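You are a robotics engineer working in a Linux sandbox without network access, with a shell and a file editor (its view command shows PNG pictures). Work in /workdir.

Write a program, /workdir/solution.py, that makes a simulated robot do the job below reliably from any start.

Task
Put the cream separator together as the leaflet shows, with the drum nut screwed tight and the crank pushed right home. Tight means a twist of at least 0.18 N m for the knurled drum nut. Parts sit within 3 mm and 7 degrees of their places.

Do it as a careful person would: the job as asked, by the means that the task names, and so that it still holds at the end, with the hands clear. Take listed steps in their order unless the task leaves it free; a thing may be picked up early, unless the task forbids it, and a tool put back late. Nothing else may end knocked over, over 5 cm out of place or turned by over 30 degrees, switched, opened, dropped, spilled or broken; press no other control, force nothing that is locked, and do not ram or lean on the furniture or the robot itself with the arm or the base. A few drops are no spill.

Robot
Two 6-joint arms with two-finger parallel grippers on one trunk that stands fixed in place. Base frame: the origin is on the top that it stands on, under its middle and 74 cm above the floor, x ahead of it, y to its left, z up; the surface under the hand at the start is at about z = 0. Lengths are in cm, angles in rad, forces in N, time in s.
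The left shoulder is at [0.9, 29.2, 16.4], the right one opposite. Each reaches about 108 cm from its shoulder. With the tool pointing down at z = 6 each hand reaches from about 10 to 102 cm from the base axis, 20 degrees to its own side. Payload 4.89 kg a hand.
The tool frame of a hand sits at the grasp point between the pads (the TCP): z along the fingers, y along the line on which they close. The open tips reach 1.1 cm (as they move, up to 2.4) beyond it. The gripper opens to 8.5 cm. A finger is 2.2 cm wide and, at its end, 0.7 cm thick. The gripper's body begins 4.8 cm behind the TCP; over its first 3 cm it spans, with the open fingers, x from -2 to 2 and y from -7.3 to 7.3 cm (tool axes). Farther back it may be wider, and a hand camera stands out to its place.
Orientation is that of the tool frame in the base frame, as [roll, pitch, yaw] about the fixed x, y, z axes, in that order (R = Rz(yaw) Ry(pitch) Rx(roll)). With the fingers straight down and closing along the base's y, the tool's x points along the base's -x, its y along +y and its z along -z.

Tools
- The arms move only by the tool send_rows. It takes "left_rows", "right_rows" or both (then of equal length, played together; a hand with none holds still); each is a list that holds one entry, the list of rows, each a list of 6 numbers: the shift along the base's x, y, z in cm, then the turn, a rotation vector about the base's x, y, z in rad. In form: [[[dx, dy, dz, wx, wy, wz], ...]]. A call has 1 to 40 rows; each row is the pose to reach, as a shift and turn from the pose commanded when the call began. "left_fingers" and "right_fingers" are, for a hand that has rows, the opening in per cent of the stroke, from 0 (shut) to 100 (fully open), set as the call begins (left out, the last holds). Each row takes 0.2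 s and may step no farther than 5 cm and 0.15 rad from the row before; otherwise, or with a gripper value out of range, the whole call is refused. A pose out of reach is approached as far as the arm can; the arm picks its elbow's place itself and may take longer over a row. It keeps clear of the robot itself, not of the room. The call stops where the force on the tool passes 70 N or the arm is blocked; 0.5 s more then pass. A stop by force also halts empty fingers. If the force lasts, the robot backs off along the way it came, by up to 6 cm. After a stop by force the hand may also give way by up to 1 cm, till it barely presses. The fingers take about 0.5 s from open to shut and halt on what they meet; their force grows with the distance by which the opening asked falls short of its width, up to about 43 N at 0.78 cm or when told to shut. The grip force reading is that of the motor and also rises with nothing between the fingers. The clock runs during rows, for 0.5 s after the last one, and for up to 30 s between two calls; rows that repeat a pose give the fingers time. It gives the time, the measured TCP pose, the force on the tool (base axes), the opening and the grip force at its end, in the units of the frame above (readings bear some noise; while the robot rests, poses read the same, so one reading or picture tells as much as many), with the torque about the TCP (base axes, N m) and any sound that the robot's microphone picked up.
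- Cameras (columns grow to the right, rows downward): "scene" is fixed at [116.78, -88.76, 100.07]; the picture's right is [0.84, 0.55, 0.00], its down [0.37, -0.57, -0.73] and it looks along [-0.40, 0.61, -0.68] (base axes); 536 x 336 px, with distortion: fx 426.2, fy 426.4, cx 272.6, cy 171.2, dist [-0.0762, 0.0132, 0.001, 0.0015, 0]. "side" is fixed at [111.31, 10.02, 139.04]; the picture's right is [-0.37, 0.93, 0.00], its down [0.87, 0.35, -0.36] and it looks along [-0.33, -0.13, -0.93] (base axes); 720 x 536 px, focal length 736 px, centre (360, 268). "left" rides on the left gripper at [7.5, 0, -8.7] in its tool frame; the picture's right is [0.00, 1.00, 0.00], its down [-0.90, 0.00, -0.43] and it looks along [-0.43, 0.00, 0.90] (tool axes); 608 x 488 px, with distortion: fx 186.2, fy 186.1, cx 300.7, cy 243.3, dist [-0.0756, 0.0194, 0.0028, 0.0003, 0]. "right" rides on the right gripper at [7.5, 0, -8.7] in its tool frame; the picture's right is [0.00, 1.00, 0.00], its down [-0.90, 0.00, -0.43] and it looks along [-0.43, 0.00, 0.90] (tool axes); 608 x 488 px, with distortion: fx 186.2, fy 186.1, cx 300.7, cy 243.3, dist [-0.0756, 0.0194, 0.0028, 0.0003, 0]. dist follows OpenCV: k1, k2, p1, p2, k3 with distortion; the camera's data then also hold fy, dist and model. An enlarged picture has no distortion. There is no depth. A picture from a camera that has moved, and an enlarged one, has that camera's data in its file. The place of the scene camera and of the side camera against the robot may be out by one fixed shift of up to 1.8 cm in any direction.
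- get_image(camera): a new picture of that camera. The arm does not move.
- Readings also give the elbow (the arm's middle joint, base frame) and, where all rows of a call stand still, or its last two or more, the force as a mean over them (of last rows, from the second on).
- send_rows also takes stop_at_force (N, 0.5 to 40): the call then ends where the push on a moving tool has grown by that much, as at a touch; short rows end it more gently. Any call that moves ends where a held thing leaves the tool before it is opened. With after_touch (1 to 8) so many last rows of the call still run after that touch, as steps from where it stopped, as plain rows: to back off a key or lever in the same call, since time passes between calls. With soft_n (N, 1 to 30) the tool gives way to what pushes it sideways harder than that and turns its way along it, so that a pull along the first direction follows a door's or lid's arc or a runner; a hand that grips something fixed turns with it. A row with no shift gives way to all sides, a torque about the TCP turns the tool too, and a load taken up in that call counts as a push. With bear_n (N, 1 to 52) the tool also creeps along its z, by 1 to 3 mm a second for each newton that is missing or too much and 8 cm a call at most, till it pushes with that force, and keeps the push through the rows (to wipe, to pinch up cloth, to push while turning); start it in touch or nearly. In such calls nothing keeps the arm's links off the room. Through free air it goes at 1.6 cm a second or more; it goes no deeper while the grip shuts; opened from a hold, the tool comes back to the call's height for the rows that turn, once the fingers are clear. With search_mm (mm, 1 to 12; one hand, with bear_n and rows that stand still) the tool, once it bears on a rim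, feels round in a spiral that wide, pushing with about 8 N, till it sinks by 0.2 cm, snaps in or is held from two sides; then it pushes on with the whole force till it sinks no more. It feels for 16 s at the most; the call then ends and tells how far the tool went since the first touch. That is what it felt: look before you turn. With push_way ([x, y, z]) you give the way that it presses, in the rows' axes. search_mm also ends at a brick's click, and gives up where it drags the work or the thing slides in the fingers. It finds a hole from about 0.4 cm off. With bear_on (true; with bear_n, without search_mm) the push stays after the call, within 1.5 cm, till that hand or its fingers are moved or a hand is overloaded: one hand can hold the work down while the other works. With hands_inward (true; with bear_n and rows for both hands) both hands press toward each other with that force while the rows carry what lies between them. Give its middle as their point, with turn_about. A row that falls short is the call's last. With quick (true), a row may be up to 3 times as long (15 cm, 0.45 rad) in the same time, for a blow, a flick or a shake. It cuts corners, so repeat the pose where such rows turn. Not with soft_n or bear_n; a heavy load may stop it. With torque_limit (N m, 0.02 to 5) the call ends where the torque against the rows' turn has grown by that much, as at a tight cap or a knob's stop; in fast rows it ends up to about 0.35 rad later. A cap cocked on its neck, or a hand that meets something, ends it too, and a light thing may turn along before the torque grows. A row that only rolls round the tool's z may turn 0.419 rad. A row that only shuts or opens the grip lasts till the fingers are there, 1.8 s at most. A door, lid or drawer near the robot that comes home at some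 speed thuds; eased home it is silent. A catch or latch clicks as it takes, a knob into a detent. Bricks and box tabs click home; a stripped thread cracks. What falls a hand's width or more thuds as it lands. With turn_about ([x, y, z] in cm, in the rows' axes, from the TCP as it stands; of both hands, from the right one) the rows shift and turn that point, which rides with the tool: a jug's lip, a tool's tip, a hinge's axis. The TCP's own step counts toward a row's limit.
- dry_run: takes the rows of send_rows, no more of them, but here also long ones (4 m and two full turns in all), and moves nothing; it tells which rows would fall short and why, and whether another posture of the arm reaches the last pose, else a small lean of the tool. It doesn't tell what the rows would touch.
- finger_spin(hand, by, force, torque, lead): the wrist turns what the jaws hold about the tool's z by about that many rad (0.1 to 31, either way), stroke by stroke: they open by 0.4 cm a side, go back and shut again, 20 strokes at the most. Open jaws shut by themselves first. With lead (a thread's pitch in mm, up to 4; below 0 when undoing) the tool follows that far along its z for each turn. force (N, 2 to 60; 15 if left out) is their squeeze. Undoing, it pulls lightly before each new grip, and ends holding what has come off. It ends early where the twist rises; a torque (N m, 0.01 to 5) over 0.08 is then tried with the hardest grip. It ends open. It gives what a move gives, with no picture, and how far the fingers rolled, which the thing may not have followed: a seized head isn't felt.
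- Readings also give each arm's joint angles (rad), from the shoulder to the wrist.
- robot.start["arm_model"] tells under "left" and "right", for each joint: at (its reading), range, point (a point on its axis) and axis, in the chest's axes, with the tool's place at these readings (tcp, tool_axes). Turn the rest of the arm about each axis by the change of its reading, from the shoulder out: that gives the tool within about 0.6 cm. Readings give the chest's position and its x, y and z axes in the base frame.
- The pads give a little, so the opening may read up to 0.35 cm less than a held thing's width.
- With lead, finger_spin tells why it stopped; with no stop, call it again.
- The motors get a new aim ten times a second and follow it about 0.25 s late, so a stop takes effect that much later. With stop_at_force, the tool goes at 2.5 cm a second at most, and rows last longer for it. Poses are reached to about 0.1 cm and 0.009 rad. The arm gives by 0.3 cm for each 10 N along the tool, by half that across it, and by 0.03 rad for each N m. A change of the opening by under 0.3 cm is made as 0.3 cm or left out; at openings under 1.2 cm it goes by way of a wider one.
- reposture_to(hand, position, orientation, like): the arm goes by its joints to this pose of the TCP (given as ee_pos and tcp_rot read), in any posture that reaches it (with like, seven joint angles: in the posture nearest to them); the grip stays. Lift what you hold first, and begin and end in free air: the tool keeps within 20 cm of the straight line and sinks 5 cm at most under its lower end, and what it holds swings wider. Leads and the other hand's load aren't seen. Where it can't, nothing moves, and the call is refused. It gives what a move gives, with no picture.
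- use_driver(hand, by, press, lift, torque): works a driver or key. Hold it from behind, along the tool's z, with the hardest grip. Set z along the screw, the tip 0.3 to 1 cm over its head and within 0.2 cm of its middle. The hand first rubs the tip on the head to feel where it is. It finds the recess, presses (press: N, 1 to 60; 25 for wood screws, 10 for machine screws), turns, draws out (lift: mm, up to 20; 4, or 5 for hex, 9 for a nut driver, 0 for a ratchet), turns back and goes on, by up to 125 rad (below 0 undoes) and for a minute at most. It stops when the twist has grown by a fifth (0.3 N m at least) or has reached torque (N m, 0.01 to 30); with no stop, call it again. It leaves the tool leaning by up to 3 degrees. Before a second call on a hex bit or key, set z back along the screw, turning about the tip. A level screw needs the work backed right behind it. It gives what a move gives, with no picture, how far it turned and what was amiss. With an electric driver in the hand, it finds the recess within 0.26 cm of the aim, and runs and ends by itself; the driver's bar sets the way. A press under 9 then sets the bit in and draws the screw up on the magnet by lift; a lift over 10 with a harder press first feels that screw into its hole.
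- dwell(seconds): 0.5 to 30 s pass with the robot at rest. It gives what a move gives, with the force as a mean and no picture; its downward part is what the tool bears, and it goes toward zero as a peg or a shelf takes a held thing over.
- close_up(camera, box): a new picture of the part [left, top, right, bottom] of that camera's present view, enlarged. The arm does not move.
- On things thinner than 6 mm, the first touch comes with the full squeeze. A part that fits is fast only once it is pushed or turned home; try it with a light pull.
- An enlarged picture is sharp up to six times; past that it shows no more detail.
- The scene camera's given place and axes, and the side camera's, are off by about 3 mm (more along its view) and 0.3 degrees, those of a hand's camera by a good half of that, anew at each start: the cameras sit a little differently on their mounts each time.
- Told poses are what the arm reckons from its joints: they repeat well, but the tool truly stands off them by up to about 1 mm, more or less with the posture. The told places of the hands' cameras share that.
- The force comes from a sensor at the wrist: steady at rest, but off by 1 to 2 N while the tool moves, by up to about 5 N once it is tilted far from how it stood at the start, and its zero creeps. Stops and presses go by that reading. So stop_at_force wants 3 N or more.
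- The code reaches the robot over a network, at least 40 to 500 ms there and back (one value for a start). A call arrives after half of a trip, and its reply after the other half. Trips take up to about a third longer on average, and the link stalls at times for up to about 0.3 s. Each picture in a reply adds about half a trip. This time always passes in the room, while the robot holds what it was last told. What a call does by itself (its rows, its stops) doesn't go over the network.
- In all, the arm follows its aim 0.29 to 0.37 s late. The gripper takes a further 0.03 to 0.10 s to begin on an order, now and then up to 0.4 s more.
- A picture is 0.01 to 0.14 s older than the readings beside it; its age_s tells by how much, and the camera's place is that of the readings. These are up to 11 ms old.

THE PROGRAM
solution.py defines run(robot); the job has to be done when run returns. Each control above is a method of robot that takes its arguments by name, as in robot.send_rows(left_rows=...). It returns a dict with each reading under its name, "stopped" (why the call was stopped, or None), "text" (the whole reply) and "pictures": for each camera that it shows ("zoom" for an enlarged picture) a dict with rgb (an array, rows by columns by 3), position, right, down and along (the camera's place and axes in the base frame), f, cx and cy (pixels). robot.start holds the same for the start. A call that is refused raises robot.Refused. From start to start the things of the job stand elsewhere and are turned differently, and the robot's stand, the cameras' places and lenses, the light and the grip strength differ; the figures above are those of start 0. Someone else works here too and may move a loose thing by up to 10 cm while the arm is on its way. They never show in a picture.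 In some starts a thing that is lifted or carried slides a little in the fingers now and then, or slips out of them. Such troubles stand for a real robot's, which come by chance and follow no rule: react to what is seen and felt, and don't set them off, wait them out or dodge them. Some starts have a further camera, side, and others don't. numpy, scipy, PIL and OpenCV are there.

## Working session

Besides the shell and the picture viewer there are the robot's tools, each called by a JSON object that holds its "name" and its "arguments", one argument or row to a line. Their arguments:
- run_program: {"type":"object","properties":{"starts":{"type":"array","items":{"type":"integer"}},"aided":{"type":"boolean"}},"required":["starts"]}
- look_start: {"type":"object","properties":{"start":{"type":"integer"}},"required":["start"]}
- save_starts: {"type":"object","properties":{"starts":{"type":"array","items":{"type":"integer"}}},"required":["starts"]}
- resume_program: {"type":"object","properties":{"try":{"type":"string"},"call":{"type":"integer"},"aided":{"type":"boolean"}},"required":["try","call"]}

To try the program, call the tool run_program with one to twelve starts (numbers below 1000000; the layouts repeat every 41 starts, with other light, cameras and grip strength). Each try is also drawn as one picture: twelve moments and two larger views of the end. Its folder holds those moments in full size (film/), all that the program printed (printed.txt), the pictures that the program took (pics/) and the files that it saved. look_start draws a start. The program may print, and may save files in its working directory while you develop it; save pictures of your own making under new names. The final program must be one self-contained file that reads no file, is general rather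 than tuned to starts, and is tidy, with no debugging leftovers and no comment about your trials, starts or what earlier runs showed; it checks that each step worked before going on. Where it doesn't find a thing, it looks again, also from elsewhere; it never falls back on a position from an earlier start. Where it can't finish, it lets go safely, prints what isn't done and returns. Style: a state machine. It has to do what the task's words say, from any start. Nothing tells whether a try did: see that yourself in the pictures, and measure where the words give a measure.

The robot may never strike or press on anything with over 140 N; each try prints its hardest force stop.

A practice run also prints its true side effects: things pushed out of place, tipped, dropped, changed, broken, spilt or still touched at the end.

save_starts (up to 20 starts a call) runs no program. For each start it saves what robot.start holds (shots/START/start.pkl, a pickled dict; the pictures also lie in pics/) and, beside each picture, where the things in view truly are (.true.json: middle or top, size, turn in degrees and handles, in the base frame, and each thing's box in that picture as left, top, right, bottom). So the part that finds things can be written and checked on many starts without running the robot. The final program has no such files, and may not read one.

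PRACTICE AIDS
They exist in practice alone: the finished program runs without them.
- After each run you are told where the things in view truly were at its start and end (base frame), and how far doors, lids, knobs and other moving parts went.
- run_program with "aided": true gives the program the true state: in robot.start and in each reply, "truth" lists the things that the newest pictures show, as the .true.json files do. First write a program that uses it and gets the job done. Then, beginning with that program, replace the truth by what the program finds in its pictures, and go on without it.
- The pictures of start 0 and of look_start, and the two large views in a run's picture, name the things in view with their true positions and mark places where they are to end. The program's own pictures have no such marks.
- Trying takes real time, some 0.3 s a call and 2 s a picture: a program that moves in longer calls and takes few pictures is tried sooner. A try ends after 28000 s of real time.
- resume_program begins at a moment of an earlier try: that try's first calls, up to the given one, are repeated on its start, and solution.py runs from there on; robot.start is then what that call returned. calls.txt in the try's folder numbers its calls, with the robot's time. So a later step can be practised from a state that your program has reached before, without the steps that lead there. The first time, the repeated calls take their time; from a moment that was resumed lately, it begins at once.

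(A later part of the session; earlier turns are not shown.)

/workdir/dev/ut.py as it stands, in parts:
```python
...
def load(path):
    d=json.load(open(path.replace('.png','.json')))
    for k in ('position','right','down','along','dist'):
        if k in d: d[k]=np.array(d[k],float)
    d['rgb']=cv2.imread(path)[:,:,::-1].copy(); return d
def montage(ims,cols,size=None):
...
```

View /workdir/pics/leaflet0.png

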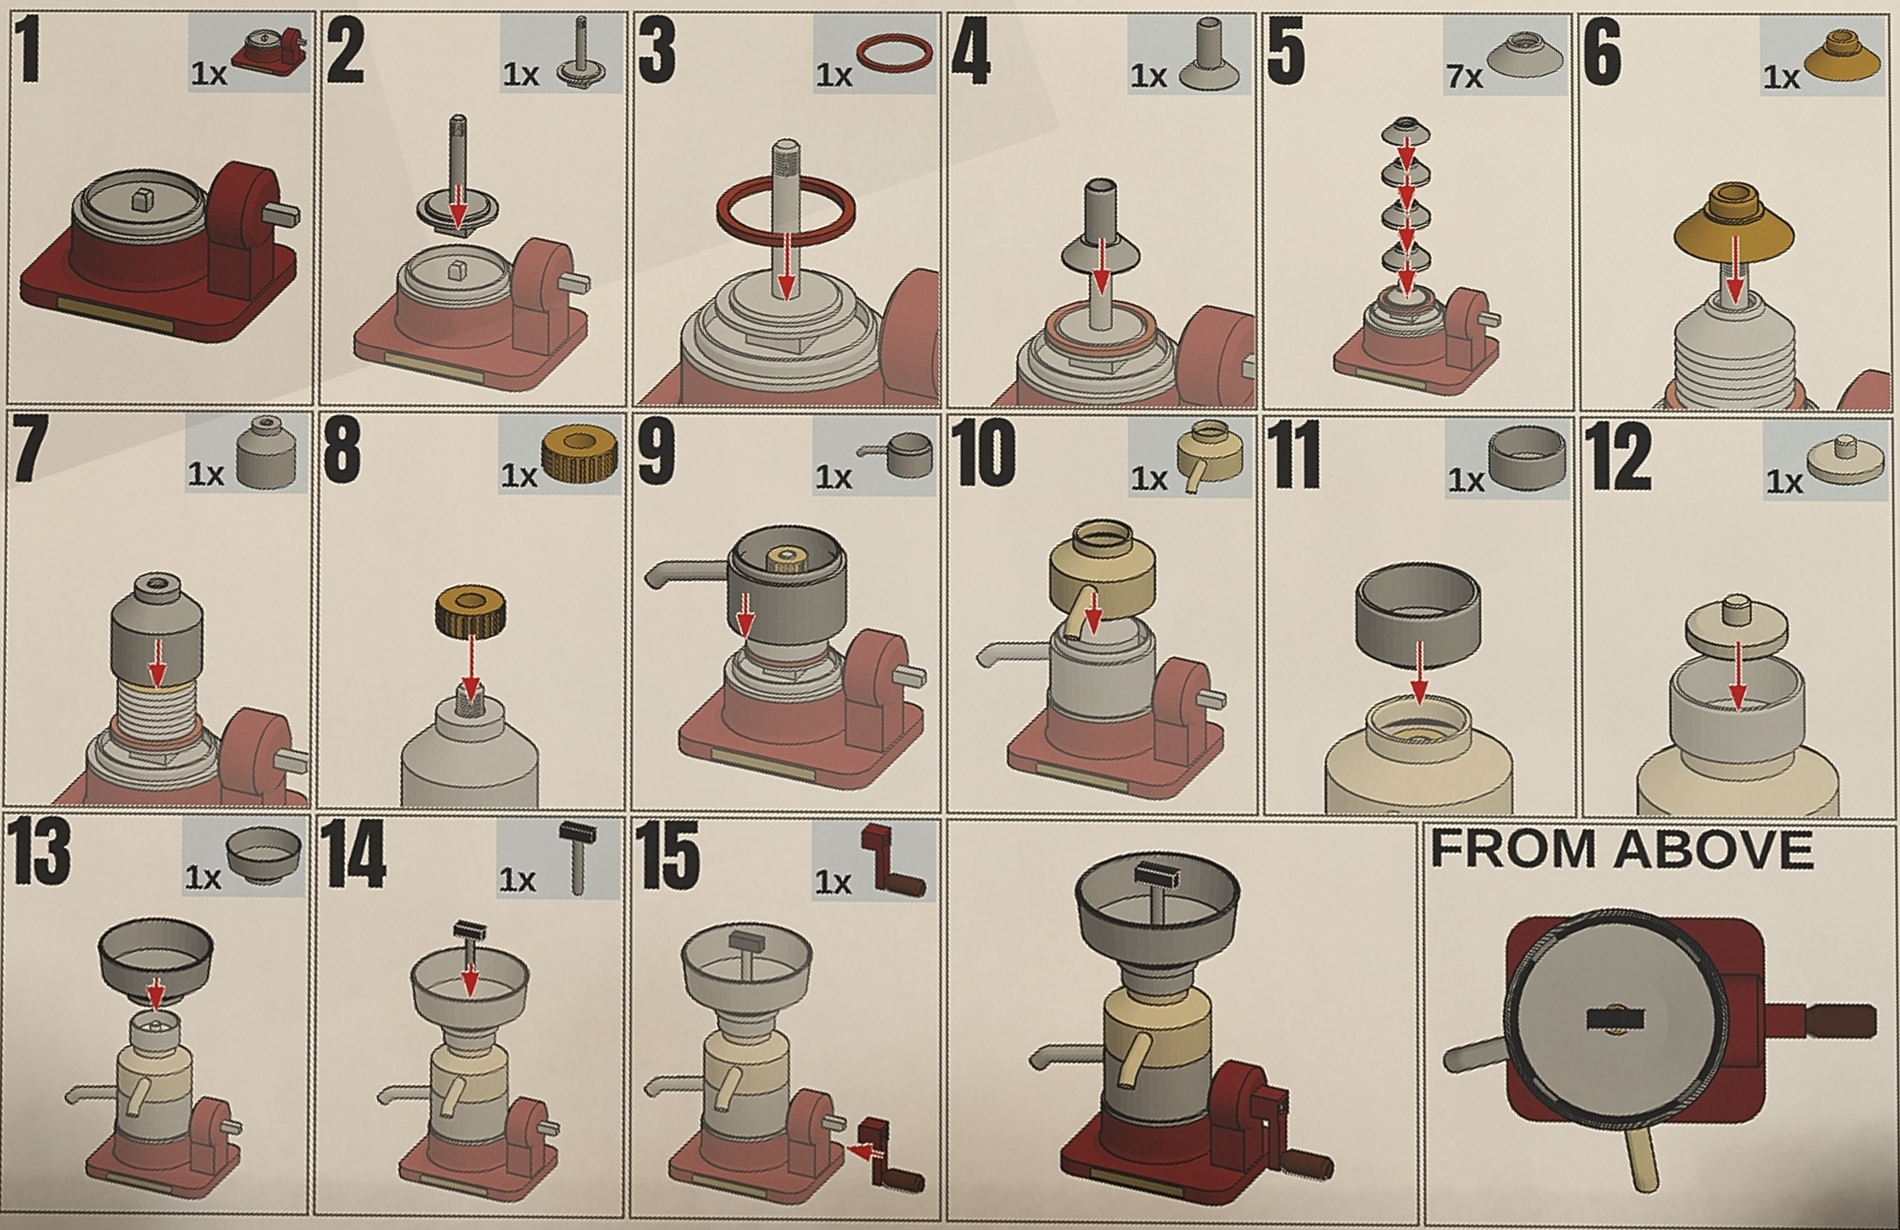

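View /workdir/start0/pics/000_side.png

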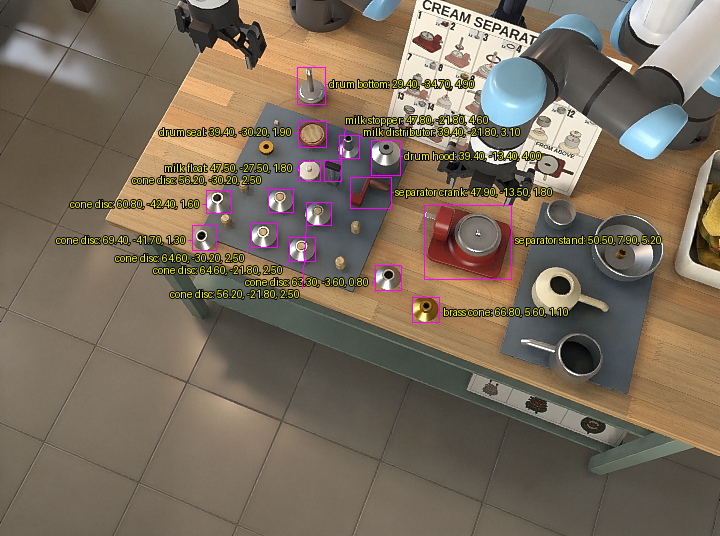

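```bash
cd /workdir; python3 -c "
import pickle,json,numpy as np
s=pickle.load(open('shots/0/start.pkl','rb'))
print(s.keys())
print(json.dumps(s['arm_model'],default=lambda o:o.tolist())[:3500])
for k,p in s['pictures'].items(): print(k,{a:(b if a!='rgb' else b.shape) for a,b in p.items()})
"; cat shots/0/pics/000_side.true.json | python3 -c "
import json,sys
d=json.load(sys.stdin)
for t in (d if isinstance(d,list) else d.get('things',d)): print(t)
"; cat dev/e5.py; cat dev/mk.sh
```

```text
dict_keys(['stopped', 'text', 'clock', 'left_ee_pos', 'left_tcp_rot', 'left_contact_force', 'left_torque', 'left_gripper_width', 'left_finger_force', 'left_joint angles', 'left_elbow', 'right_ee_pos', 'right_tcp_rot', 'right_contact_force', 'right_torque', 'right_gripper_width', 'right_finger_force', 'right_joint angles', 'right_elbow', 'chest position', 'chest axes', 'pictures', 'arm_model'])
{"left": {"at": [0.37525, 0.22078, 0.0, 1.36345, 1.58581, 1.57097, 0.37594], "range": [[-2.96706, 2.96706], [-1.65806, 1.95477], [0.0, 0.0], [0.03491, 2.86234], [-1.15192, 4.76475], [-2.96706, 2.96706], [-3.05433, 3.05433]], "point": [[6.0, 42.0, 0.0], [0.94, 29.16, 0.0], [0.94, 29.16, 0.0], [14.4, 37.94, 41.47], [50.87, 23.57, 40.94], [46.22, 11.75, 40.94], [55.54, 8.08, 30.96]], "axis": [[0.0, 0.0, -1.0], [0.3665, 0.9304, 0.0], [0.0, 0.0, 0.0], [0.3665, 0.9304, 0.0], [-0.3665, -0.9304, 0.0], [0.9304, -0.3665, 0.0016], [-0.0016, 0.0005, 1.0]], "slides": [false, false, false, false, false, false, false], "tcp": [55.56, 8.08, 16.76], "tool_axes": [[-1.0, -0.0007, -0.0016], [-0.0007, 1.0, -0.0005], [0.0016, -0.0005, -1.0]]}, "right": {"at": [-0.25831, -0.19687, 0.0, 1.69349, 1.49784, 1.57289, -0.25883], "range": [[-2.96706, 2.96706], [-1.65806, 1.95477], [0.0, 0.0], [0.03491, 2.86234], [-1.15192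, 4.76475], [-2.96706, 2.96706], [-3.05433, 3.05433]], "point": [[6.0, -42.0, 0.0], [9.53, -28.66, 0.0], [9.53, -28.66, 0.0], [-1.86, -39.2, 41.68], [35.94, -49.19, 44.58], [39.18, -36.91, 44.58], [48.86, -39.49, 34.59]], "axis": [[0.0, 0.0, 1.0], [0.2555, 0.9668, 0.0], [0.0, 0.0, 0.0], [0.2555, 0.9668, 0.0], [-0.2555, -0.9668, 0.0], [-0.9668, 0.2555, -0.0011], [0.0005, -0.0022, -1.0]], "slides": [false, false, false, false, false, false, false], "tcp": [48.87, -39.52, 20.39], "tool_axes": [[-1.0, -0.0005, -0.0005], [-0.0005, 1.0, -0.0022], [0.0005, -0.0022, -1.0]]}}
scene {'position': array([116.78, -88.76, 100.07]), 'right': array([0.8381, 0.5455, 0.    ]), 'down': array([ 0.3713, -0.5705, -0.7326]), 'along': array([-0.3996,  0.614 , -0.6806]), 'f': 426.2, 'cx': 272.6, 'cy': 171.2, 'fy': 426.4, 'dist': array([-0.0762,  0.0132,  0.001 ,  0.0015,  0.    ]), 'model': 'radial', 'age_s': 0.095, 'rgb': (336, 536, 3)}
right {'position': array([ 41.29, -39.56,  45.54]), 'right': array([ 1.e-04,  1.e+00, -8.e-04]), 'down': array([9.015e-01, 2.000e-04, 4.330e-01]), 'along': array([ 4.330e-01, -7.000e-04, -9.015e-01]), 'f': 186.2, 'cx': 300.7, 'cy': 243.3, 'fy': 186.1, 'dist': array([-0.0756,  0.0194,  0.0028,  0.0003,  0.    ]), 'model': 'radial', 'age_s': 0.038, 'rgb': (488, 608, 3)}
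left {'position': array([48.1 ,  8.12, 41.91]), 'right': array([-5.e-04,  1.e+00,  7.e-04]), 'down': array([9.010e-01, 2.000e-04, 4.338e-01]), 'along': array([ 4.338e-01,  9.000e-04, -9.010e-01]), 'f': 186.2, 'cx': 300.7, 'cy': 243.3, 'fy': 186.1, 'dist': array([-0.0756,  0.0194,  0.0028,  0.0003,  0.    ]), 'model': 'radial', 'age_s': 0.038, 'rgb': (488, 608, 3)}
side {'position': array([111.31,  10.02, 139.04]), 'right': array([-0.3704,  0.9289,  0.    ]), 'down': array([ 0.8681,  0.3461, -0.3557]), 'along': array([-0.3304, -0.1317, -0.9346]), 'f': 736.3, 'cx': 360.0, 'cy': 268.0, 'age_s': 0.11, 'rgb': (536, 720, 3)}
{'name': 'separator stand', 'centre': [50.5, 7.9, 5.2], 'size': [17.6, 12.4, 10.3], 'yaw': -86.0, 'tilt': 0, 'foot_top_z': [0.0, 10.3], 'box': [424, 205, 511, 279]}
{'name': 'drum bottom', 'centre': [29.4, -34.7, 4.9], 'size': [6.2, 6.0, 9.8], 'yaw': 5.0, 'tilt': 0, 'foot_top_z': [0.0, 9.8], 'box': [297, 67, 325, 104]}
{'name': 'drum seal', 'centre': [39.4, -30.2, 1.9], 'size': [6.1, 6.1, 0.4], 'yaw': 90.0, 'tilt': 0, 'foot_top_z': [1.7, 2.1], 'box': [298, 121, 326, 147]}
{'name': 'milk distributor', 'centre': [39.4, -21.8, 3.1], 'size': [4.3, 4.3, 4.6], 'yaw': 90.0, 'tilt': 0, 'foot_top_z': [0.8, 5.4], 'box': [339, 135, 359, 158]}
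{'name': 'cone disc', 'centre': [69.4, -41.7, 1.3], 'size': [5.2, 5.2, 1.6], 'yaw': -25.0, 'tilt': 12, 'foot_top_z': [0.0, 2.6], 'box': [192, 225, 216, 250]}
{'name': 'cone disc', 'centre': [64.6, -30.2, 2.5], 'size': [5.2, 5.2, 1.6], 'yaw': 90.0, 'tilt': 0, 'foot_top_z': [1.7, 3.3], 'box': [251, 223, 277, 247]}
{'name': 'cone disc', 'centre': [64.6, -21.8, 2.5], 'size': [5.2, 5.2, 1.6], 'yaw': 90.0, 'tilt': 0, 'foot_top_z': [1.7, 3.3], 'box': [289, 237, 315, 261]}
{'name': 'cone disc', 'centre': [63.3, -3.6, 0.8], 'size': [5.2, 5.2, 1.6], 'yaw': 178.0, 'tilt': 0, 'foot_top_z': [0.0, 1.6], 'box': [375, 265, 401, 290]}
{'name': 'cone disc', 'centre': [60.8, -42.4, 1.6], 'size': [5.2, 5.2, 1.6], 'yaw': 70.0, 'tilt': 0, 'foot_top_z': [0.8, 2.4], 'box': [206, 190, 231, 213]}
{'name': 'cone disc', 'centre': [56.2, -30.2, 2.5], 'size': [5.2, 5.2, 1.6], 'yaw': 90.0, 'tilt': 0, 'foot_top_z': [1.7, 3.3], 'box': [268, 189, 293, 212]}
{'name': 'cone disc', 'centre': [56.2, -21.8, 2.5], 'size': [5.2, 5.2, 1.6], 'yaw': 90.0, 'tilt': 0, 'foot_top_z': [1.7, 3.3], 'box': [306, 202, 331, 225]}
{'name': 'brass cone', 'centre': [66.8, 5.6, 1.1], 'size': [5.2, 5.2, 2.2], 'yaw': 143.0, 'tilt': 0, 'foot_top_z': [0.0, 2.2], 'box': [412, 297, 439, 322]}
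{'name': 'drum hood', 'centre': [39.4, -13.4, 4.0], 'size': [6.0, 6.0, 6.3], 'yaw': 90.0, 'tilt': 0, 'foot_top_z': [0.8, 7.1], 'box': [371, 140, 400, 175]}
{'name': 'milk float', 'centre': [47.5, -27.5, 1.8], 'size': [4.4, 4.3, 2.0], 'yaw': -82.0, 'tilt': 0, 'foot_top_z': [0.8, 2.8], 'box': [299, 161, 320, 181]}
{'name': 'milk stopper', 'centre': [47.8, -21.8, 4.6], 'size': [3.4, 1.2, 7.5], 'yaw': 90.0, 'tilt': 0, 'foot_top_z': [0.8, 8.3], 'box': [324, 160, 341, 181]}
{'name': 'separator crank', 'centre': [47.9, -13.5, 1.8], 'size': [6.6, 2.0, 7.0], 'yaw': 90.0, 'tilt': 90, 'foot_top_z': [0.8, 2.8], 'box': [350, 177, 391, 208]}
def run(robot):
    b=Bot(robot); t0=time.time(); h='right'
    T={t['name']:t for t in robot.start['truth']}
    x,y=T['drum seal']['centre'][:2]
    b.go('left',[55,30,38]); b.go(h,[x+10,y-15,25],Rz(2.0)@DOWN)
    b.view(h,[x,y,1.5],22,2.2,1.0,hold=2); b.zoom(h,[x,y,1.5],7);b.zoom(h,[x+8.4,y-8.4,1.5],7)
    b.go(h,[x,y,20],DOWN)
    for tip,wc in ((1.78,5.9),(1.78,5.6),(1.78,5.0),(1.78,0)):
        b.go(h,[x,y,9],DOWN,fingers=pc(7.2)); t=truth(b,'drum seal'); print(t); x,y=t['centre'][:2]; 
        b.go(h,[x,y,6]); b.go(h,[x,y,tip+ext(6.1)],step=1,stop_at_force=4)
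        b.go(h,fingers=pc(wc),hold=4,tag='grip %s'%wc); p=b.cmd[h][0].copy()
        b.zoom(h,[x,y,2],8)
        r=b.rel(h,[0,0,0.5],hold=2,tag='up',step=0.2)
        r=b.rel(h,[0,0,1.5],hold=2,tag='up',step=0.3)
        b.zoom(h,[x,y,4],8); print(truth(b,'drum seal'))
        if not r['stopped']:
            r=b.rel(h,[0,0,10],hold=2,tag='up'); print(truth(b,'drum seal'))
        b.go(h,p+[0,0,0.1],step=1,stop_at_force=4,tag='down')
        b.go(h,fingers=pc(7.2),hold=3)
#!/bin/bash
cd /workdir/dev; cat "$@" > /workdir/solution.py
```

View /workdir/start0/pics/000_scene.png

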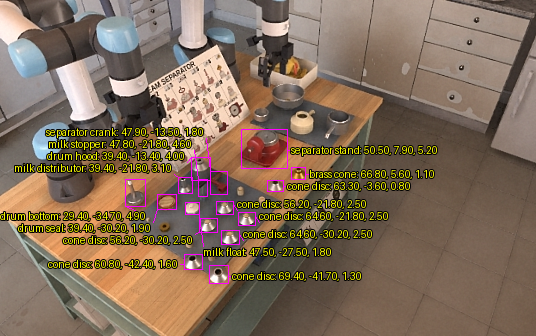

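```bash
cd /workdir; cat > dev/a_geom.py <<'EOF'
"""Puts the cream separator together as its leaflet shows.

Lengths are in cm, angles in rad, forces in N, all in the robot's base frame.
"""
import cv2
import numpy as np
from scipy.spatial.transform import Rotation

# ---------------------------------------------------------------- geometry

X, Y, Z = np.eye(3)
DOWN = np.diag([-1.0, 1.0, -1.0])  # the tool's axes with the fingers straight down


def unit(v):
    v = np.asarray(v, float)
    return v / np.maximum(np.linalg.norm(v, axis=-1, keepdims=True), 1e-12)


def wrap(angle, period=2 * np.pi):
    return (angle + period / 2) % period - period / 2


def heading(v):
    return float(np.arctan2(v[1], v[0]))


def level(angle):
    """The level unit vector with this heading."""
    return np.array([np.cos(angle), np.sin(angle), 0.0])


def turn(rotvec):
    return cv2.Rodrigues(np.asarray(rotvec, float).reshape(3, 1))[0]


def rotvec_of(R):
    return Rotation.from_matrix(R).as_rotvec()


def swing(a, b):
    """The smallest turn that takes direction a to direction b."""
    a, b = unit(a), unit(b)
    axis = np.cross(a, b)
    if np.linalg.norm(axis) < 1e-9:
        axis = np.cross(a, X if abs(a[0]) < 0.9 else Y)
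    return turn(unit(axis) * np.arctan2(np.linalg.norm(np.cross(a, b)), a @ b))


class Pose:
    """A rigid placement: position p and axes R."""

    def __init__(self, p=(0, 0, 0), R=np.eye(3)):
        self.p, self.R = np.array(p, float), np.array(R, float)

    def __matmul__(self, other):
        return Pose(self.p + self.R @ other.p, self.R @ other.R)

    def __call__(self, points):
        return np.asarray(points, float) @ self.R.T + self.p

    def inv(self):
        return Pose(-self.R.T @ self.p, self.R.T)

    def shifted(self, d):
        return Pose(self.p + d, self.R)

    def turned(self, R, about=None):
        about = self.p if about is None else np.asarray(about, float)
        return Pose(about + R @ (self.p - about), R @ self.R)

    def toward(self, other, share):
        return Pose(self.p + share * (other.p - self.p), turn(share * rotvec_of(other.R @ self.R.T)) @ self.R)

    @property
    def axis(self):
        return self.R[:, 2]

    @property
    def yaw(self):
        return heading(self.R[:, 0])

    @property
    def tilt(self):
        return float(np.arccos(np.clip(self.R[2, 2], -1, 1)))


def upright(p, yaw=0.0):
    return Pose(p, turn(Z * yaw))


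# ------------------------------------------------------------------ shapes

class Lathe:
    """A turned body. Its outline (r, z) runs with the material on its left."""

    def __init__(self, outline, place=None, plain=()):
        self.outline = o = np.array(outline, float)
        self.place = place or Pose()
        self.a, self.b = o[:-1], o[1:]
        d = unit(self.b - self.a)
        self.normal = np.c_[d[:, 1], -d[:, 0]]
        closed = np.allclose(o[0], o[-1])
        self.rims = []
        for i in range(len(o) - closed):
            before = self.normal[i - 1] if i or closed else self.normal[0]
            after = self.normal[min(i, len(d) - 1)]
            if o[i, 0] > 0 and i not in plain:
                self.rims.append((*o[i], *unit(before + after)))

    def edges(self, eye, step):
        """Points, directions and outward normals of the rims and of the contours seen from eye."""
        found = []
        for r, z, nr, nz in self.rims:
            n = int(np.clip(2 * np.pi * r / step, 16, 72))
            t = (np.arange(n) + 0.5) * 2 * np.pi / n
            c, s, one = np.cos(t), np.sin(t), np.ones(n)
            found.append(np.c_[r * c, r * s, z * one, -s, c, 0 * one, nr * c, nr * s, nz * one])
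        far, side = np.hypot(eye[0], eye[1]), heading(eye)
        for a, b, (nr, nz) in zip(self.a, self.b, self.normal):
            length = np.linalg.norm(b - a)
            cosine = (nr * a[0] + nz * (a[1] - eye[2])) / (nr * far) if nr > 0.05 and far > 1e-6 else 2
            if abs(cosine) < 1 and length > step * 0.6:
                n = int(np.clip(length / step, 1, 24))
                r, z = (a + (b - a) * ((np.arange(n) + 0.5) / n)[:, None]).T
                dr, dz = (b - a) / length
                for t in side + np.arccos(cosine) * np.array([-1, 1]):
                    c, s = np.cos(t), np.sin(t)
                    found.append(np.c_[r * c, r * s, z, np.tile([dr * c, dr * s, dz, nr * c, nr * s, nz], (n, 1))])
        return np.vstack(found) if found else np.zeros((0, 9))

    def hides(self, points, eye):
        """Whether this body lies between each point and the eye."""
        p, d = points[:, :, None], (eye - points)[:, :, None]
        (r0, z0), (r1, z1) = self.a.T, self.b.T
        flat = np.abs(z1 - z0) < 1e-6
        with np.errstate(all="ignore"):
            t = (z0 - p[:, 2]) / d[:, 2]
            r = np.hypot(p[:, 0] + t * d[:, 0], p[:, 1] + t * d[:, 1])
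            hit = flat & (t > 0) & (t < 1) & ((r - r0) * (r - r1) <= 0)
            k = (r1 - r0) / np.where(flat, 1, z1 - z0)
            m, n = r0 + k * (p[:, 2] - z0), k * d[:, 2]
            A = d[:, 0] ** 2 + d[:, 1] ** 2 - n * n
            B = p[:, 0] * d[:, 0] + p[:, 1] * d[:, 1] - m * n
            root = np.sqrt(B * B - A * (p[:, 0] ** 2 + p[:, 1] ** 2 - m * m))
            for t in ((-B - root) / A, (-B + root) / A):
                z = p[:, 2] + t * d[:, 2]
                hit |= ~flat & (t > 0) & (t < 1) & ((z - z0) * (z - z1) <= 0)
        return hit.any(axis=1)

    def distance(self, points):
        """From each point to the body's surface."""
        q = np.c_[np.hypot(points[:, 0], points[:, 1]), points[:, 2]][:, None]
        d = self.b - self.a
        share = np.clip(((q - self.a) * d).sum(2) / (d * d).sum(1), 0, 1)
        return np.linalg.norm(q - self.a - share[:, :, None] * d, axis=2).min(axis=1)

    def skin(self, step):
        """Points spread over the surface."""
        found = []
        for a, b in zip(self.a, self.b):
            for r, z in np.linspace(a, b, int(np.linalg.norm(b - a) / step) + 2)[:-1]:
                t = np.linspace(0, 2 * np.pi, max(int(2 * np.pi * r / step), 6), endpoint=False)
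                found.append(np.c_[r * np.cos(t), r * np.sin(t), np.full(len(t), z)])
        return np.vstack(found)


class Block:
    """A box between two corners. trim shortens the edges where the real corners are rounded."""

    def __init__(self, low, high, place=None, trim=0.0, drawn=True):
        self.low, self.high = np.minimum(low, high).astype(float), np.maximum(low, high).astype(float)
        self.place, self.trim, self.drawn = place or Pose(), trim, drawn

    def edges(self, eye, step):
        found = [np.zeros((0, 9))]
        for k in range(3 if self.drawn else 0):
            i, j = (k + 1) % 3, (k + 2) % 3
            length = self.high[k] - self.low[k] - 2 * self.trim
            if length <= 0:
                continue
            n = int(np.clip(length / step, 2, 30))
            for si, sj in ((-1, -1), (-1, 1), (1, -1), (1, 1)):
                e = np.zeros((n, 9))
                e[:, k] = self.low[k] + self.trim + length * (np.arange(n) + 0.5) / n
                e[:, i] = self.high[i] if si > 0 else self.low[i]
                e[:, j] = self.high[j] if sj > 0 else self.low[j]
                e[:, [3 + k, 6 + i, 6 + j]] = 1, si * 0.7, sj * 0.7
                found.append(e)
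        return np.vstack(found)

    def hides(self, points, eye):
        with np.errstate(all="ignore"):
            t0, t1 = (self.low - points) / (eye - points), (self.high - points) / (eye - points)
        near, far = np.minimum(t0, t1).max(axis=1), np.maximum(t0, t1).min(axis=1)
        return (near < far) & (far > 0) & (near < 1)

    def distance(self, points):
        return np.linalg.norm(np.maximum(np.maximum(self.low - points, points - self.high), 0), axis=1)

    def skin(self, step):
        axes = [np.linspace(a, b, int((b - a) / step) + 2) for a, b in zip(self.low, self.high)]
        points = np.stack(np.meshgrid(*axes), -1).reshape(-1, 3)
        return points[((points == self.low) | (points == self.high)).any(axis=1)]


class Shape:
    """A rigid thing made of lathes and blocks."""

    def __init__(self, *pieces):
        self.pieces = pieces
        self.points = np.vstack([piece.place(piece.skin(0.5)) for piece in pieces])
        self.middle = (self.points.min(axis=0) + self.points.max(axis=0)) / 2
        self.radius = float(np.linalg.norm(self.points - self.middle, axis=1).max())

    def hides(self, pose, points, eye):
        hidden = np.zeros(len(points), bool)
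        sight, gap = unit(eye - points), pose(self.middle) - points
        near = np.linalg.norm(np.cross(gap, sight), axis=1) < self.radius + 0.1
        for piece in self.pieces if near.any() else ():
            back = (pose @ piece.place).inv()
            hidden[near] |= piece.hides(back(points[near]), back(eye))
        return hidden

    def distance(self, pose, points):
        return np.min([piece.distance((pose @ piece.place).inv()(points)) for piece in self.pieces], axis=0)

    def edges(self, pose, eye, step, others=()):
        """Points and directions (in the thing's frame) of the edges that an eye sees."""
        points, ways, lifted = [], [], []
        for piece in self.pieces:
            e = piece.edges((pose @ piece.place).inv()(eye), step)
            points.append(piece.place(e[:, :3]))
            ways.append(e[:, 3:6] @ piece.place.R.T)
            lifted.append(pose(piece.place(e[:, :3] + 0.012 * e[:, 6:])))
        points, ways, lifted = np.vstack(points), np.vstack(ways), np.vstack(lifted)
        seen = ~self.hides(pose, lifted, eye)
        for shape, where in others:
            seen[seen] = ~shape.hides(where, lifted[seen], eye)
        return points[seen], ways[seen]

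EOF
cat > dev/c_vis.py <<'EOF'

# ------------------------------------------------------------------ vision

class View:
    """An enlarged picture (these have no distortion) and the place of its camera."""

    def __init__(self, picture, correction=None):
        self.rgb = np.ascontiguousarray(picture["rgb"])
        right, along = unit(picture["right"]), unit(picture["along"])
        right = unit(right - along * (right @ along))
        self.camera = Pose(picture["position"], np.c_[right, np.cross(along, right), along])
        if correction is not None:
            self.camera = self.camera @ correction
        self.f, self.centre = float(picture["f"]), np.array([picture["cx"], picture["cy"]], float) - PIXEL_MIDDLE
        self.size = np.array(self.rgb.shape[1::-1])
        self.tone = cv2.GaussianBlur(np.sqrt(self.rgb.astype(np.float32) + 8), (0, 0), 0.8)
        slope = np.linalg.norm(self.tone[::4, 2::4][:, :-1] - self.tone[::4, 0::4][:, :-1], axis=2) / 2
        self.grain = float(np.quantile(slope, 0.4)) + 0.02

    @property
    def eye(self):
        return self.camera.p

    def project(self, points):
        q = (np.asarray(points, float) - self.camera.p) @ self.camera.R
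        return self.centre + self.f * q[..., :2] / np.maximum(q[..., 2:], 1e-3)

    def rays(self, pixels):
        q = (np.asarray(pixels, float) - self.centre) / self.f
        return np.concatenate([q, np.ones_like(q[..., :1])], -1) @ self.camera.R.T

    def on_plane(self, pixels, height):
        rays = self.rays(pixels)
        return self.eye + rays * (height - self.eye[2]) / rays[..., 2:]

    def scale(self, point):
        """Pixels to the cm at this point."""
        return self.f / max((point - self.eye) @ self.camera.axis, 1.0)

    def shows(self, pixels, margin=3):
        return ((pixels >= margin) & (pixels <= self.size - 1 - margin)).all(axis=-1)

    def sample(self, image, pixels):
        pixels = np.asarray(pixels, np.float32)
        flat = pixels.reshape(len(pixels), -1, 2)
        values = cv2.remap(image, flat, None, cv2.INTER_LINEAR, borderMode=cv2.BORDER_REPLICATE)
        return values.reshape(pixels.shape[:-1] + image.shape[2:])

    def edge_profiles(self, pixels, normals, reach):
        """How clear an edge is (0 to 1) at each whole step of -reach..reach pixels along the normals."""
        along = normals[:, ::-1] * [1, -1]
        grid = (pixels[:, None, None] + np.arange(-reach - 2, reach + 3)[:, None, None] * normals[:, None, None]
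                + np.array([-2.0, 0.0, 2.0])[:, None] * along[:, None, None])
        tone = self.sample(self.tone, grid)
        mean = tone.mean(axis=2)
        across = np.linalg.norm(mean[:, 2:] - mean[:, :-2], axis=2) / 2
        lengthwise = np.linalg.norm(tone[:, 1:-1, 2] - tone[:, 1:-1, 0], axis=2) / 4
        before, here, after = across[:, :-2], across[:, 1:-1], across[:, 2:]
        peak = (here > before) & (here >= after)
        offset = np.arange(-reach, reach + 1) + 0.5 * (after - before) / np.maximum(2 * here - before - after, 1e-6) * peak
        strength = np.maximum(here - 1.5 * lengthwise[:, 1:-1] - self.grain, 0)
        return offset, peak * strength / (strength + 2.5 * self.grain)


PIXEL_MIDDLE = 0.5


class Fit:
    """A shape's pose, with the share of its edges that the pictures confirm."""

    def __init__(self, pose, support=0.0, count=0):
        self.pose, self.support, self.count = pose, support, count


def edge_terms(shape, pose, view, others, blur, model=None):
    """Pairs a shape's edges with the picture's: world points, pixel normals, offsets and weights."""
    scale = view.scale(pose(shape.middle))
    points, ways = model or shape.edges(pose, view.eye, max(6.0 / scale, 0.12), others)
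    world = pose(points)
    pixels = view.project(world)
    normals = unit(view.project(world + 0.01 * ways @ pose.R.T) - pixels)[:, ::-1] * [1, -1]
    inside = view.shows(pixels)
    if inside.sum() < 4:
        return None
    world, pixels, normals = world[inside], pixels[inside], normals[inside]
    sigma = max(blur * scale, 0.9)
    offset, clear = view.edge_profiles(pixels, normals, int(np.ceil(2.5 * sigma)))
    like = clear * np.exp(-0.5 * (offset / sigma) ** 2)
    total = like.sum(axis=1)
    return world, normals, (like * offset).sum(axis=1) / (total + 1e-9), total / (total + 0.25) / sigma ** 2, like.max(axis=1)


def pixel_slopes(view, world, normals):
    """How far each point's image moves along its normal for a shift of the point."""
    q = (world - view.eye) @ view.camera.R
    slopes = np.c_[normals, -(normals * q[:, :2]).sum(axis=1) / q[:, 2]] * (view.f / q[:, 2:])
    return slopes @ view.camera.R.T


def fit_shape(shape, pose, views, free, others=(), blurs=(0.2, 0.1, 0.05, 0.025), frame=np.eye(3)):
    """Moves a shape till its edges lie on those of the pictures.

    free gives how far the pose is in doubt: three shifts and three turns in the axes of frame.
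    """
    start, free = pose, np.asarray(free, float)
    support, count = 0.0, 0
    for blur in blurs:
        models = [shape.edges(pose, v.eye, max(6.0 / v.scale(pose(shape.middle)), 0.12), others) for v in views]
        for _ in range(6):
            drift = np.r_[(pose.p - start.p) @ frame, rotvec_of(pose.R @ start.R.T) @ frame] / np.maximum(free, 1e-9)
            H, g, likes = np.eye(6), -drift * (free > 0), [np.zeros(0)]
            for view, model in zip(views, models):
                terms = edge_terms(shape, pose, view, others, blur, model)
                if terms:
                    world, normals, offset, weight, like = terms
                    slopes = pixel_slopes(view, world, normals)
                    J = np.c_[slopes @ frame, np.cross(world - pose.p, slopes) @ frame] * free
                    H, g = H + 0.25 * (J.T * weight) @ J, g + 0.25 * J.T @ (weight * offset)
                    likes.append(like)
            step = 1.4 * np.linalg.solve(H, g) * free
            pose = pose.shifted(frame @ step[:3]).turned(turn(frame @ step[3:]))
            likes = np.concatenate(likes)
            support, count = float(likes.mean()) if len(likes) else 0.0, len(likes)
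            if np.linalg.norm(step[:3]) + shape.radius * np.linalg.norm(step[3:]) < 0.04 * blur:
                break
    return Fit(pose, support, count)

EOF
cat >> dev/ut.py <<'EOF'
def lib(*files):
    ns={}
    exec(compile('\n'.join(open('/workdir/dev/'+f).read() for f in files),'/workdir/dev/_all.py','exec'),ns)
    open('/workdir/dev/_all.py','w').write('\n'.join(open('/workdir/dev/'+f).read() for f in files))
    return ns
def overlay(view,items,others=(),up=1,col=(0,255,0),step=None):
    im=cv2.resize(view.rgb[:,:,::-1],None,fx=up,fy=up,interpolation=cv2.INTER_CUBIC)
    for shape,pose in items:
        pts,_=shape.edges(pose,view.eye,step or max(6/view.scale(pose(shape.middle)),0.12),[o for o in others if o[0] is not shape])
        for u,v in view.project(pose(pts)):
            if abs(u)<5000 and abs(v)<5000: cv2.circle(im,(int(((u+.5)*up-.5)*16),int(((v+.5)*up-.5)*16)),16,col,-1,cv2.LINE_AA,4)
    return im
EOF
ls runs/005_start0/pics | head -60; cat runs/005_start0/pics/$(ls runs/005_start0/pics | grep zoom.json | head -1)
```

```text
000_left.json
000_left.png
000_right.json
000_right.png
000_scene.json
000_scene.png
000_side.json
000_side.png
003_zoom.json
003_zoom.png
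004_zoom.json
004_zoom.png
005_zoom.json
005_zoom.png
007_zoom.json
007_zoom.png
008_zoom.json
008_zoom.png
009_zoom.json
009_zoom.png
010_zoom.json
010_zoom.png
011_zoom.json
011_zoom.png
012_zoom.json
012_zoom.png
015_right.json
015_right.png
016_zoom.json
016_zoom.png
017_zoom.json
017_zoom.png
018_zoom.json
018_zoom.png
019_zoom.json
019_zoom.png
020_zoom.json
020_zoom.png
021_zoom.json
021_zoom.png
022_zoom.json
022_zoom.png
023_zoom.json
023_zoom.png
027_zoom.json
027_zoom.png
030_left.json
030_left.png
{"position": [111.31, 10.02, 139.04], "right": [-0.3704, 0.9289, 0.0], "down": [0.8681, 0.3461, -0.3557], "along": [-0.3304, -0.1317, -0.9346], "f": 4417.9, "cx": -150.0, "cy": 1608.0, "age_s": 0.077}
```

```bash
cd /workdir; ls runs/009_start0/pics/*zoom.png | tr '\n' ' '; python3 dev/ut.py pics/m.png 3 1.0 $(ls runs/009_start0/pics/1[01]*zoom.png | head -6)
```

```text
runs/009_start0/pics/006_zoom.png runs/009_start0/pics/011_zoom.png runs/009_start0/pics/015_zoom.png runs/009_start0/pics/018_zoom.png runs/009_start0/pics/029_zoom.png runs/009_start0/pics/035_zoom.png runs/009_start0/pics/039_zoom.png runs/009_start0/pics/041_zoom.png runs/009_start0/pics/053_zoom.png runs/009_start0/pics/058_zoom.png runs/009_start0/pics/062_zoom.png runs/009_start0/pics/065_zoom.png runs/009_start0/pics/077_zoom.png runs/009_start0/pics/082_zoom.png runs/009_start0/pics/086_zoom.png runs/009_start0/pics/088_zoom.png runs/009_start0/pics/101_zoom.png runs/009_start0/pics/104_zoom.png runs/009_start0/pics/106_zoom.png runs/009_start0/pics/111_zoom.png runs/009_start0/pics/113_zoom.png runs/009_start0/pics/115_zoom.png 
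```

View /workdir/pics/m.png

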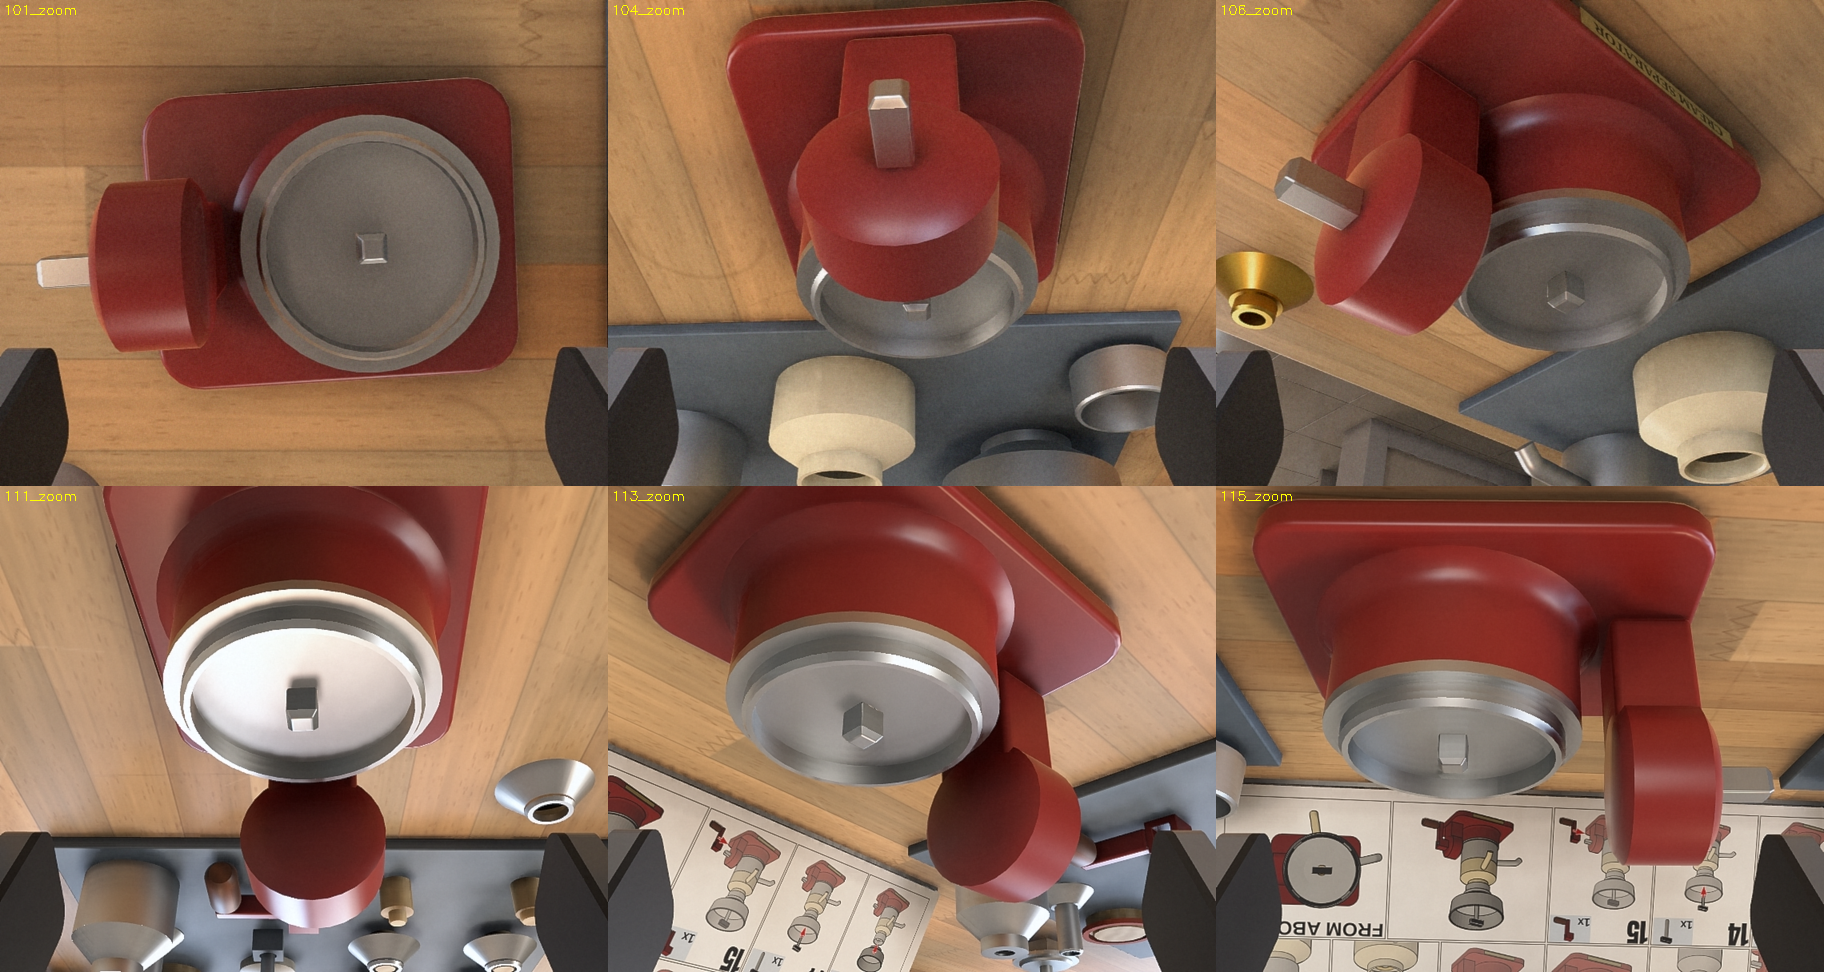

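```bash
cd /workdir; cat > dev/geofit.py <<'EOF'
import sys; sys.path.insert(0,'/workdir/dev')
from ut import *
globals().update({k:v for k,v in lib('a_geom.py','c_vis.py').items() if not k.startswith('__')})
def alledges(shape,pose,eye,step):
    P,W,L=[],[],[]
    for piece in shape.pieces:
        e=piece.edges((pose@piece.place).inv()(eye),step)
        P.append(piece.place(e[:,:3])); W.append(e[:,3:6]@piece.place.R.T); L.append(pose(piece.place(e[:,:3]+0.012*e[:,6:])))
    return np.vstack(P),np.vstack(W),np.vstack(L)
class Lite(Shape):
    def __init__(s,*p): s.pieces=p
def geofit(make,par,groups,sig=0.15,blurs=(0.15,0.1,0.06,0.04,0.025,0.015),shift=0.1,fixed=(),others=lambda v:(),verbose=True):
    """groups: list of [pose, free6, views]; each view gets own camera shift"""
    names=[k for k in par if k not in fixed]; p0=dict(par); par=dict(par)
    views=[(gi,v) for gi,g in enumerate(groups) for v in g[2]]
    N=len(names); n=N+6*len(groups)+3*len(views)
    S=np.r_[[sig.get(k,0.15) if isinstance(sig,dict) else sig for k in names],np.concatenate([g[1] for g in groups]),np.full(3*len(views),shift)]
    x=np.zeros(n)
    for blur in blurs:
        for it in range(8):
            shape=Shape(*make(**par)); pert=[Lite(*make(**{**par,k:par[k]+1e-6})) for k in names]
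            H=np.eye(n); g=-x/np.maximum(S,1e-9)*(S>0); sup=[]
            for vi,(gi,v) in enumerate(views):
                pose=groups[gi][0]; sc=v.scale(pose(shape.middle)); step=max(4/sc,0.05)*1.00137
                P,W,L=alledges(shape,pose,v.eye,step)
                seen=~shape.hides(pose,L,v.eye)
                for s2,p2 in others(v): seen&=~s2.hides(p2,L,v.eye)
                seen&=v.shows(v.project(pose(P)))
                t=edge_terms(shape,pose,v,(),blur,(P[seen],W[seen]))
                if not t: continue
                world,normals,off,w,like=t; sl=pixel_slopes(v,world,normals); J=np.zeros((len(off),n))
                for k,ps in enumerate(pert):
                    P2=alledges(ps,pose,v.eye,step)[0]
                    if len(P2)==len(P): J[:,k]=(((P2-P)[seen]@pose.R.T/1e-6)*sl).sum(1)
                J[:,N+6*gi:N+6*gi+6]=np.c_[sl,np.cross(world-pose.p,sl)]
                o=N+6*len(groups)+3*vi; J[:,o:o+3]=-sl
                J*=S; H+=.25*(J.T*w)@J; g+=.25*J.T@(w*off); sup.append(round(float(like.mean()),2))
            d=np.linalg.solve(H,g)*S*1.2; x+=d
            for k,nm in enumerate(names): par[nm]+=d[k]
            for gi,G in enumerate(groups): e=d[N+6*gi:N+6*gi+6]; G[0]=G[0].shifted(e[:3]).turned(turn(e[3:]))
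            for vi,(gi,v) in enumerate(views): o=N+6*len(groups)+3*vi; v.camera=v.camera.shifted(d[o:o+3])
    sd=np.sqrt(np.diag(np.linalg.inv(H)))*S
    if verbose:
        print(', '.join('%s=%.3f%s'%(k,par[k],'?' if sd[i]>0.03 else '') for i,k in enumerate(names)),'support',sup)
        for G in groups: print(' pose',G[0].p.round(3),'yaw %.2f tilt %.2f'%(np.degrees(G[0].yaw),np.degrees(G[0].tilt)))
        print(' shifts',x[N+6*len(groups):].reshape(-1,3).round(2).tolist())
    return par
def V(run,*ns): return [View(load('/workdir/runs/%s/pics/%03d_zoom.png'%(run,n))) for n in ns]
def show(make,par,groups,out='/workdir/pics/m.png',cols=3,up=1):
    sh=Shape(*make(**par)); cv2.imwrite(out,montage([overlay(v,[(sh,g[0])],up=up) for g in groups for v in g[2]],cols))
ALONG_X=turn(Y*np.pi/2)
EOF
cat > dev/g_stand.py <<'EOF'
from geofit import *
vs=V('009_start0',101,104,106,111,113,115)
def T(*a):
    A=np.zeros((3,3));b=np.zeros(3)
    for i,u,v in a:
        d=unit(vs[i].rays([u,v])); M=np.eye(3)-np.outer(d,d); A+=M;b+=M@vs[i].eye
    return np.linalg.solve(A,b)
c=T((0,373,248),(3,303,725-486),(4,864-608,737-486),(5,1453-1216,766-486)); print(c)
P=upright([c[0],c[1],0],np.radians(-86)); I=P.inv()
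print('shaft end',I(T((0,37,273),(1,889-608,103),(2,1289-1216,185))))
print('ring', [np.hypot(*I(vs[0].on_plane([u,243],5.0))[:2]).round(2) for u in (241,259,266)])
print('plate',[I(vs[0].on_plane(p,1.4)).round(2) for p in ((330,85),(330,381),(514,240),(144,140))])
print('gear',[I(vs[0].on_plane(p,8.3)).round(2) for p in ((108,182),(190,179),(118,351),(196,349),(89,270))])
print('post',[I(vs[5].on_plane(p,1.4)).round(2) for p in ((1612-1216,620-486),(1690-1216,617-486))], [I(vs[1].on_plane(p,1.4)).round(2) for p in ((848-608,40),(952-608,35))])
print('corner',I(T((1,952-608,35),(2,1412-1216,62))))
EOF
cd dev; python3 g_stand.py
```

```text
[50.48411448 10.23775223  6.87070637]
shaft end [10.93584837 -0.26955589  7.94019107]
ring [np.float64(4.65), np.float64(4.0), np.float64(3.74)]
plate [array([ 0.85, -6.28,  1.4 ]), array([1.65, 6.09, 1.4 ]), array([-6.41,  0.59,  1.4 ]), array([ 8.63, -4.58,  1.4 ])]
gear [array([ 8.36, -2.93,  8.3 ]), array([ 5.77, -2.85,  8.3 ]), array([8.56, 2.51, 8.3 ]), array([6.04, 2.62, 8.3 ]), array([ 9.23, -0.18,  8.3 ])]
post [array([5.66, 1.11, 1.4 ]), array([8.5, 1.3, 1.4])] [array([8.25, 1.48, 1.4 ]), array([ 8.2 , -1.97,  1.4 ])]
corner [ 8.59057319 -1.94087061  2.05395263]
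```

```bash
cd /workdir/dev; cat > g_stand.py <<'EOF'
from geofit import *
vs=V('009_start0',101,104,106,111,113,115)
def make(R,z0,z1,rl,zl,zt,rt,ri,zf,sp,zs,sx,sz,sh,gr,g0,g1,pw,p0,p1,bx0,bx1,by,bz,spy,shr,rb):
    return [Lathe([(rb,bz),(rb,z0),(R,z0),(R,z1),(rl,z1),(rl,zl),(rt,zt),(ri,zt),(ri,zf),(0,zf)],plain=(0,1)),
      Block((-sp,-sp,zf),(sp,sp,zs),Pose((0,0,0),turn(Z*spy))),
      Block((g1,-sh,-sh),(sx,sh,sh),Pose((0,0,sz),turn(X*shr))),
      Lathe([(0,g0-0.3),(gr,g0),(gr,g1),(0,g1+0.4)],Pose((0,0,sz),ALONG_X)),
      Block((p0,-pw,bz),(p1,pw,sz)),
      Block((bx0,-by,0),(bx1,by,bz),trim=1.8)]
par=dict(R=4.55,z0=5.0,z1=5.4,rl=3.95,zl=6.0,zt=6.2,rt=3.8,ri=3.6,zf=5.4,sp=0.5,zs=6.7,sx=10.8,sz=7.6,sh=0.5,gr=2.7,g0=5.9,g1=8.4,pw=1.7,p0=5.7,p1=8.3,bx0=-6.3,bx1=9.0,by=6.2,bz=1.5,spy=0,shr=0,rb=4.5)
G=[[upright([50.48,10.2,0],np.radians(-86)),[.3,.3,0,0,0,.05],vs]]
par=geofit(make,par,G,sig=0.25)
show(make,par,G)
EOF
python3 g_stand.py
```

```text
R=4.654, z0=5.361, z1=5.363, rl=3.995, zl=6.271, zt=6.499, rt=3.845, ri=3.847, zf=5.348, sp=0.498, zs=6.668, sx=10.868, sz=7.398, sh=0.488, gr=2.787, g0=5.907, g1=8.412, pw=1.769, p0=5.684, p1=8.496, bx0=-6.418, bx1=8.753, by=6.180, bz=1.302, spy=-0.008, shr=0.018, rb=4.612 support [0.49, 0.5, 0.43, 0.58, 0.48, 0.55]
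 pose [50.35  10.205  0.   ] yaw -86.33 tilt 0.00
 shifts [[-0.07, -0.02, -0.1], [0.1, -0.02, -0.13], [0.02, -0.03, -0.16], [-0.15, 0.14, 0.01], [0.04, 0.08, 0.06], [0.07, -0.16, 0.0]]
```

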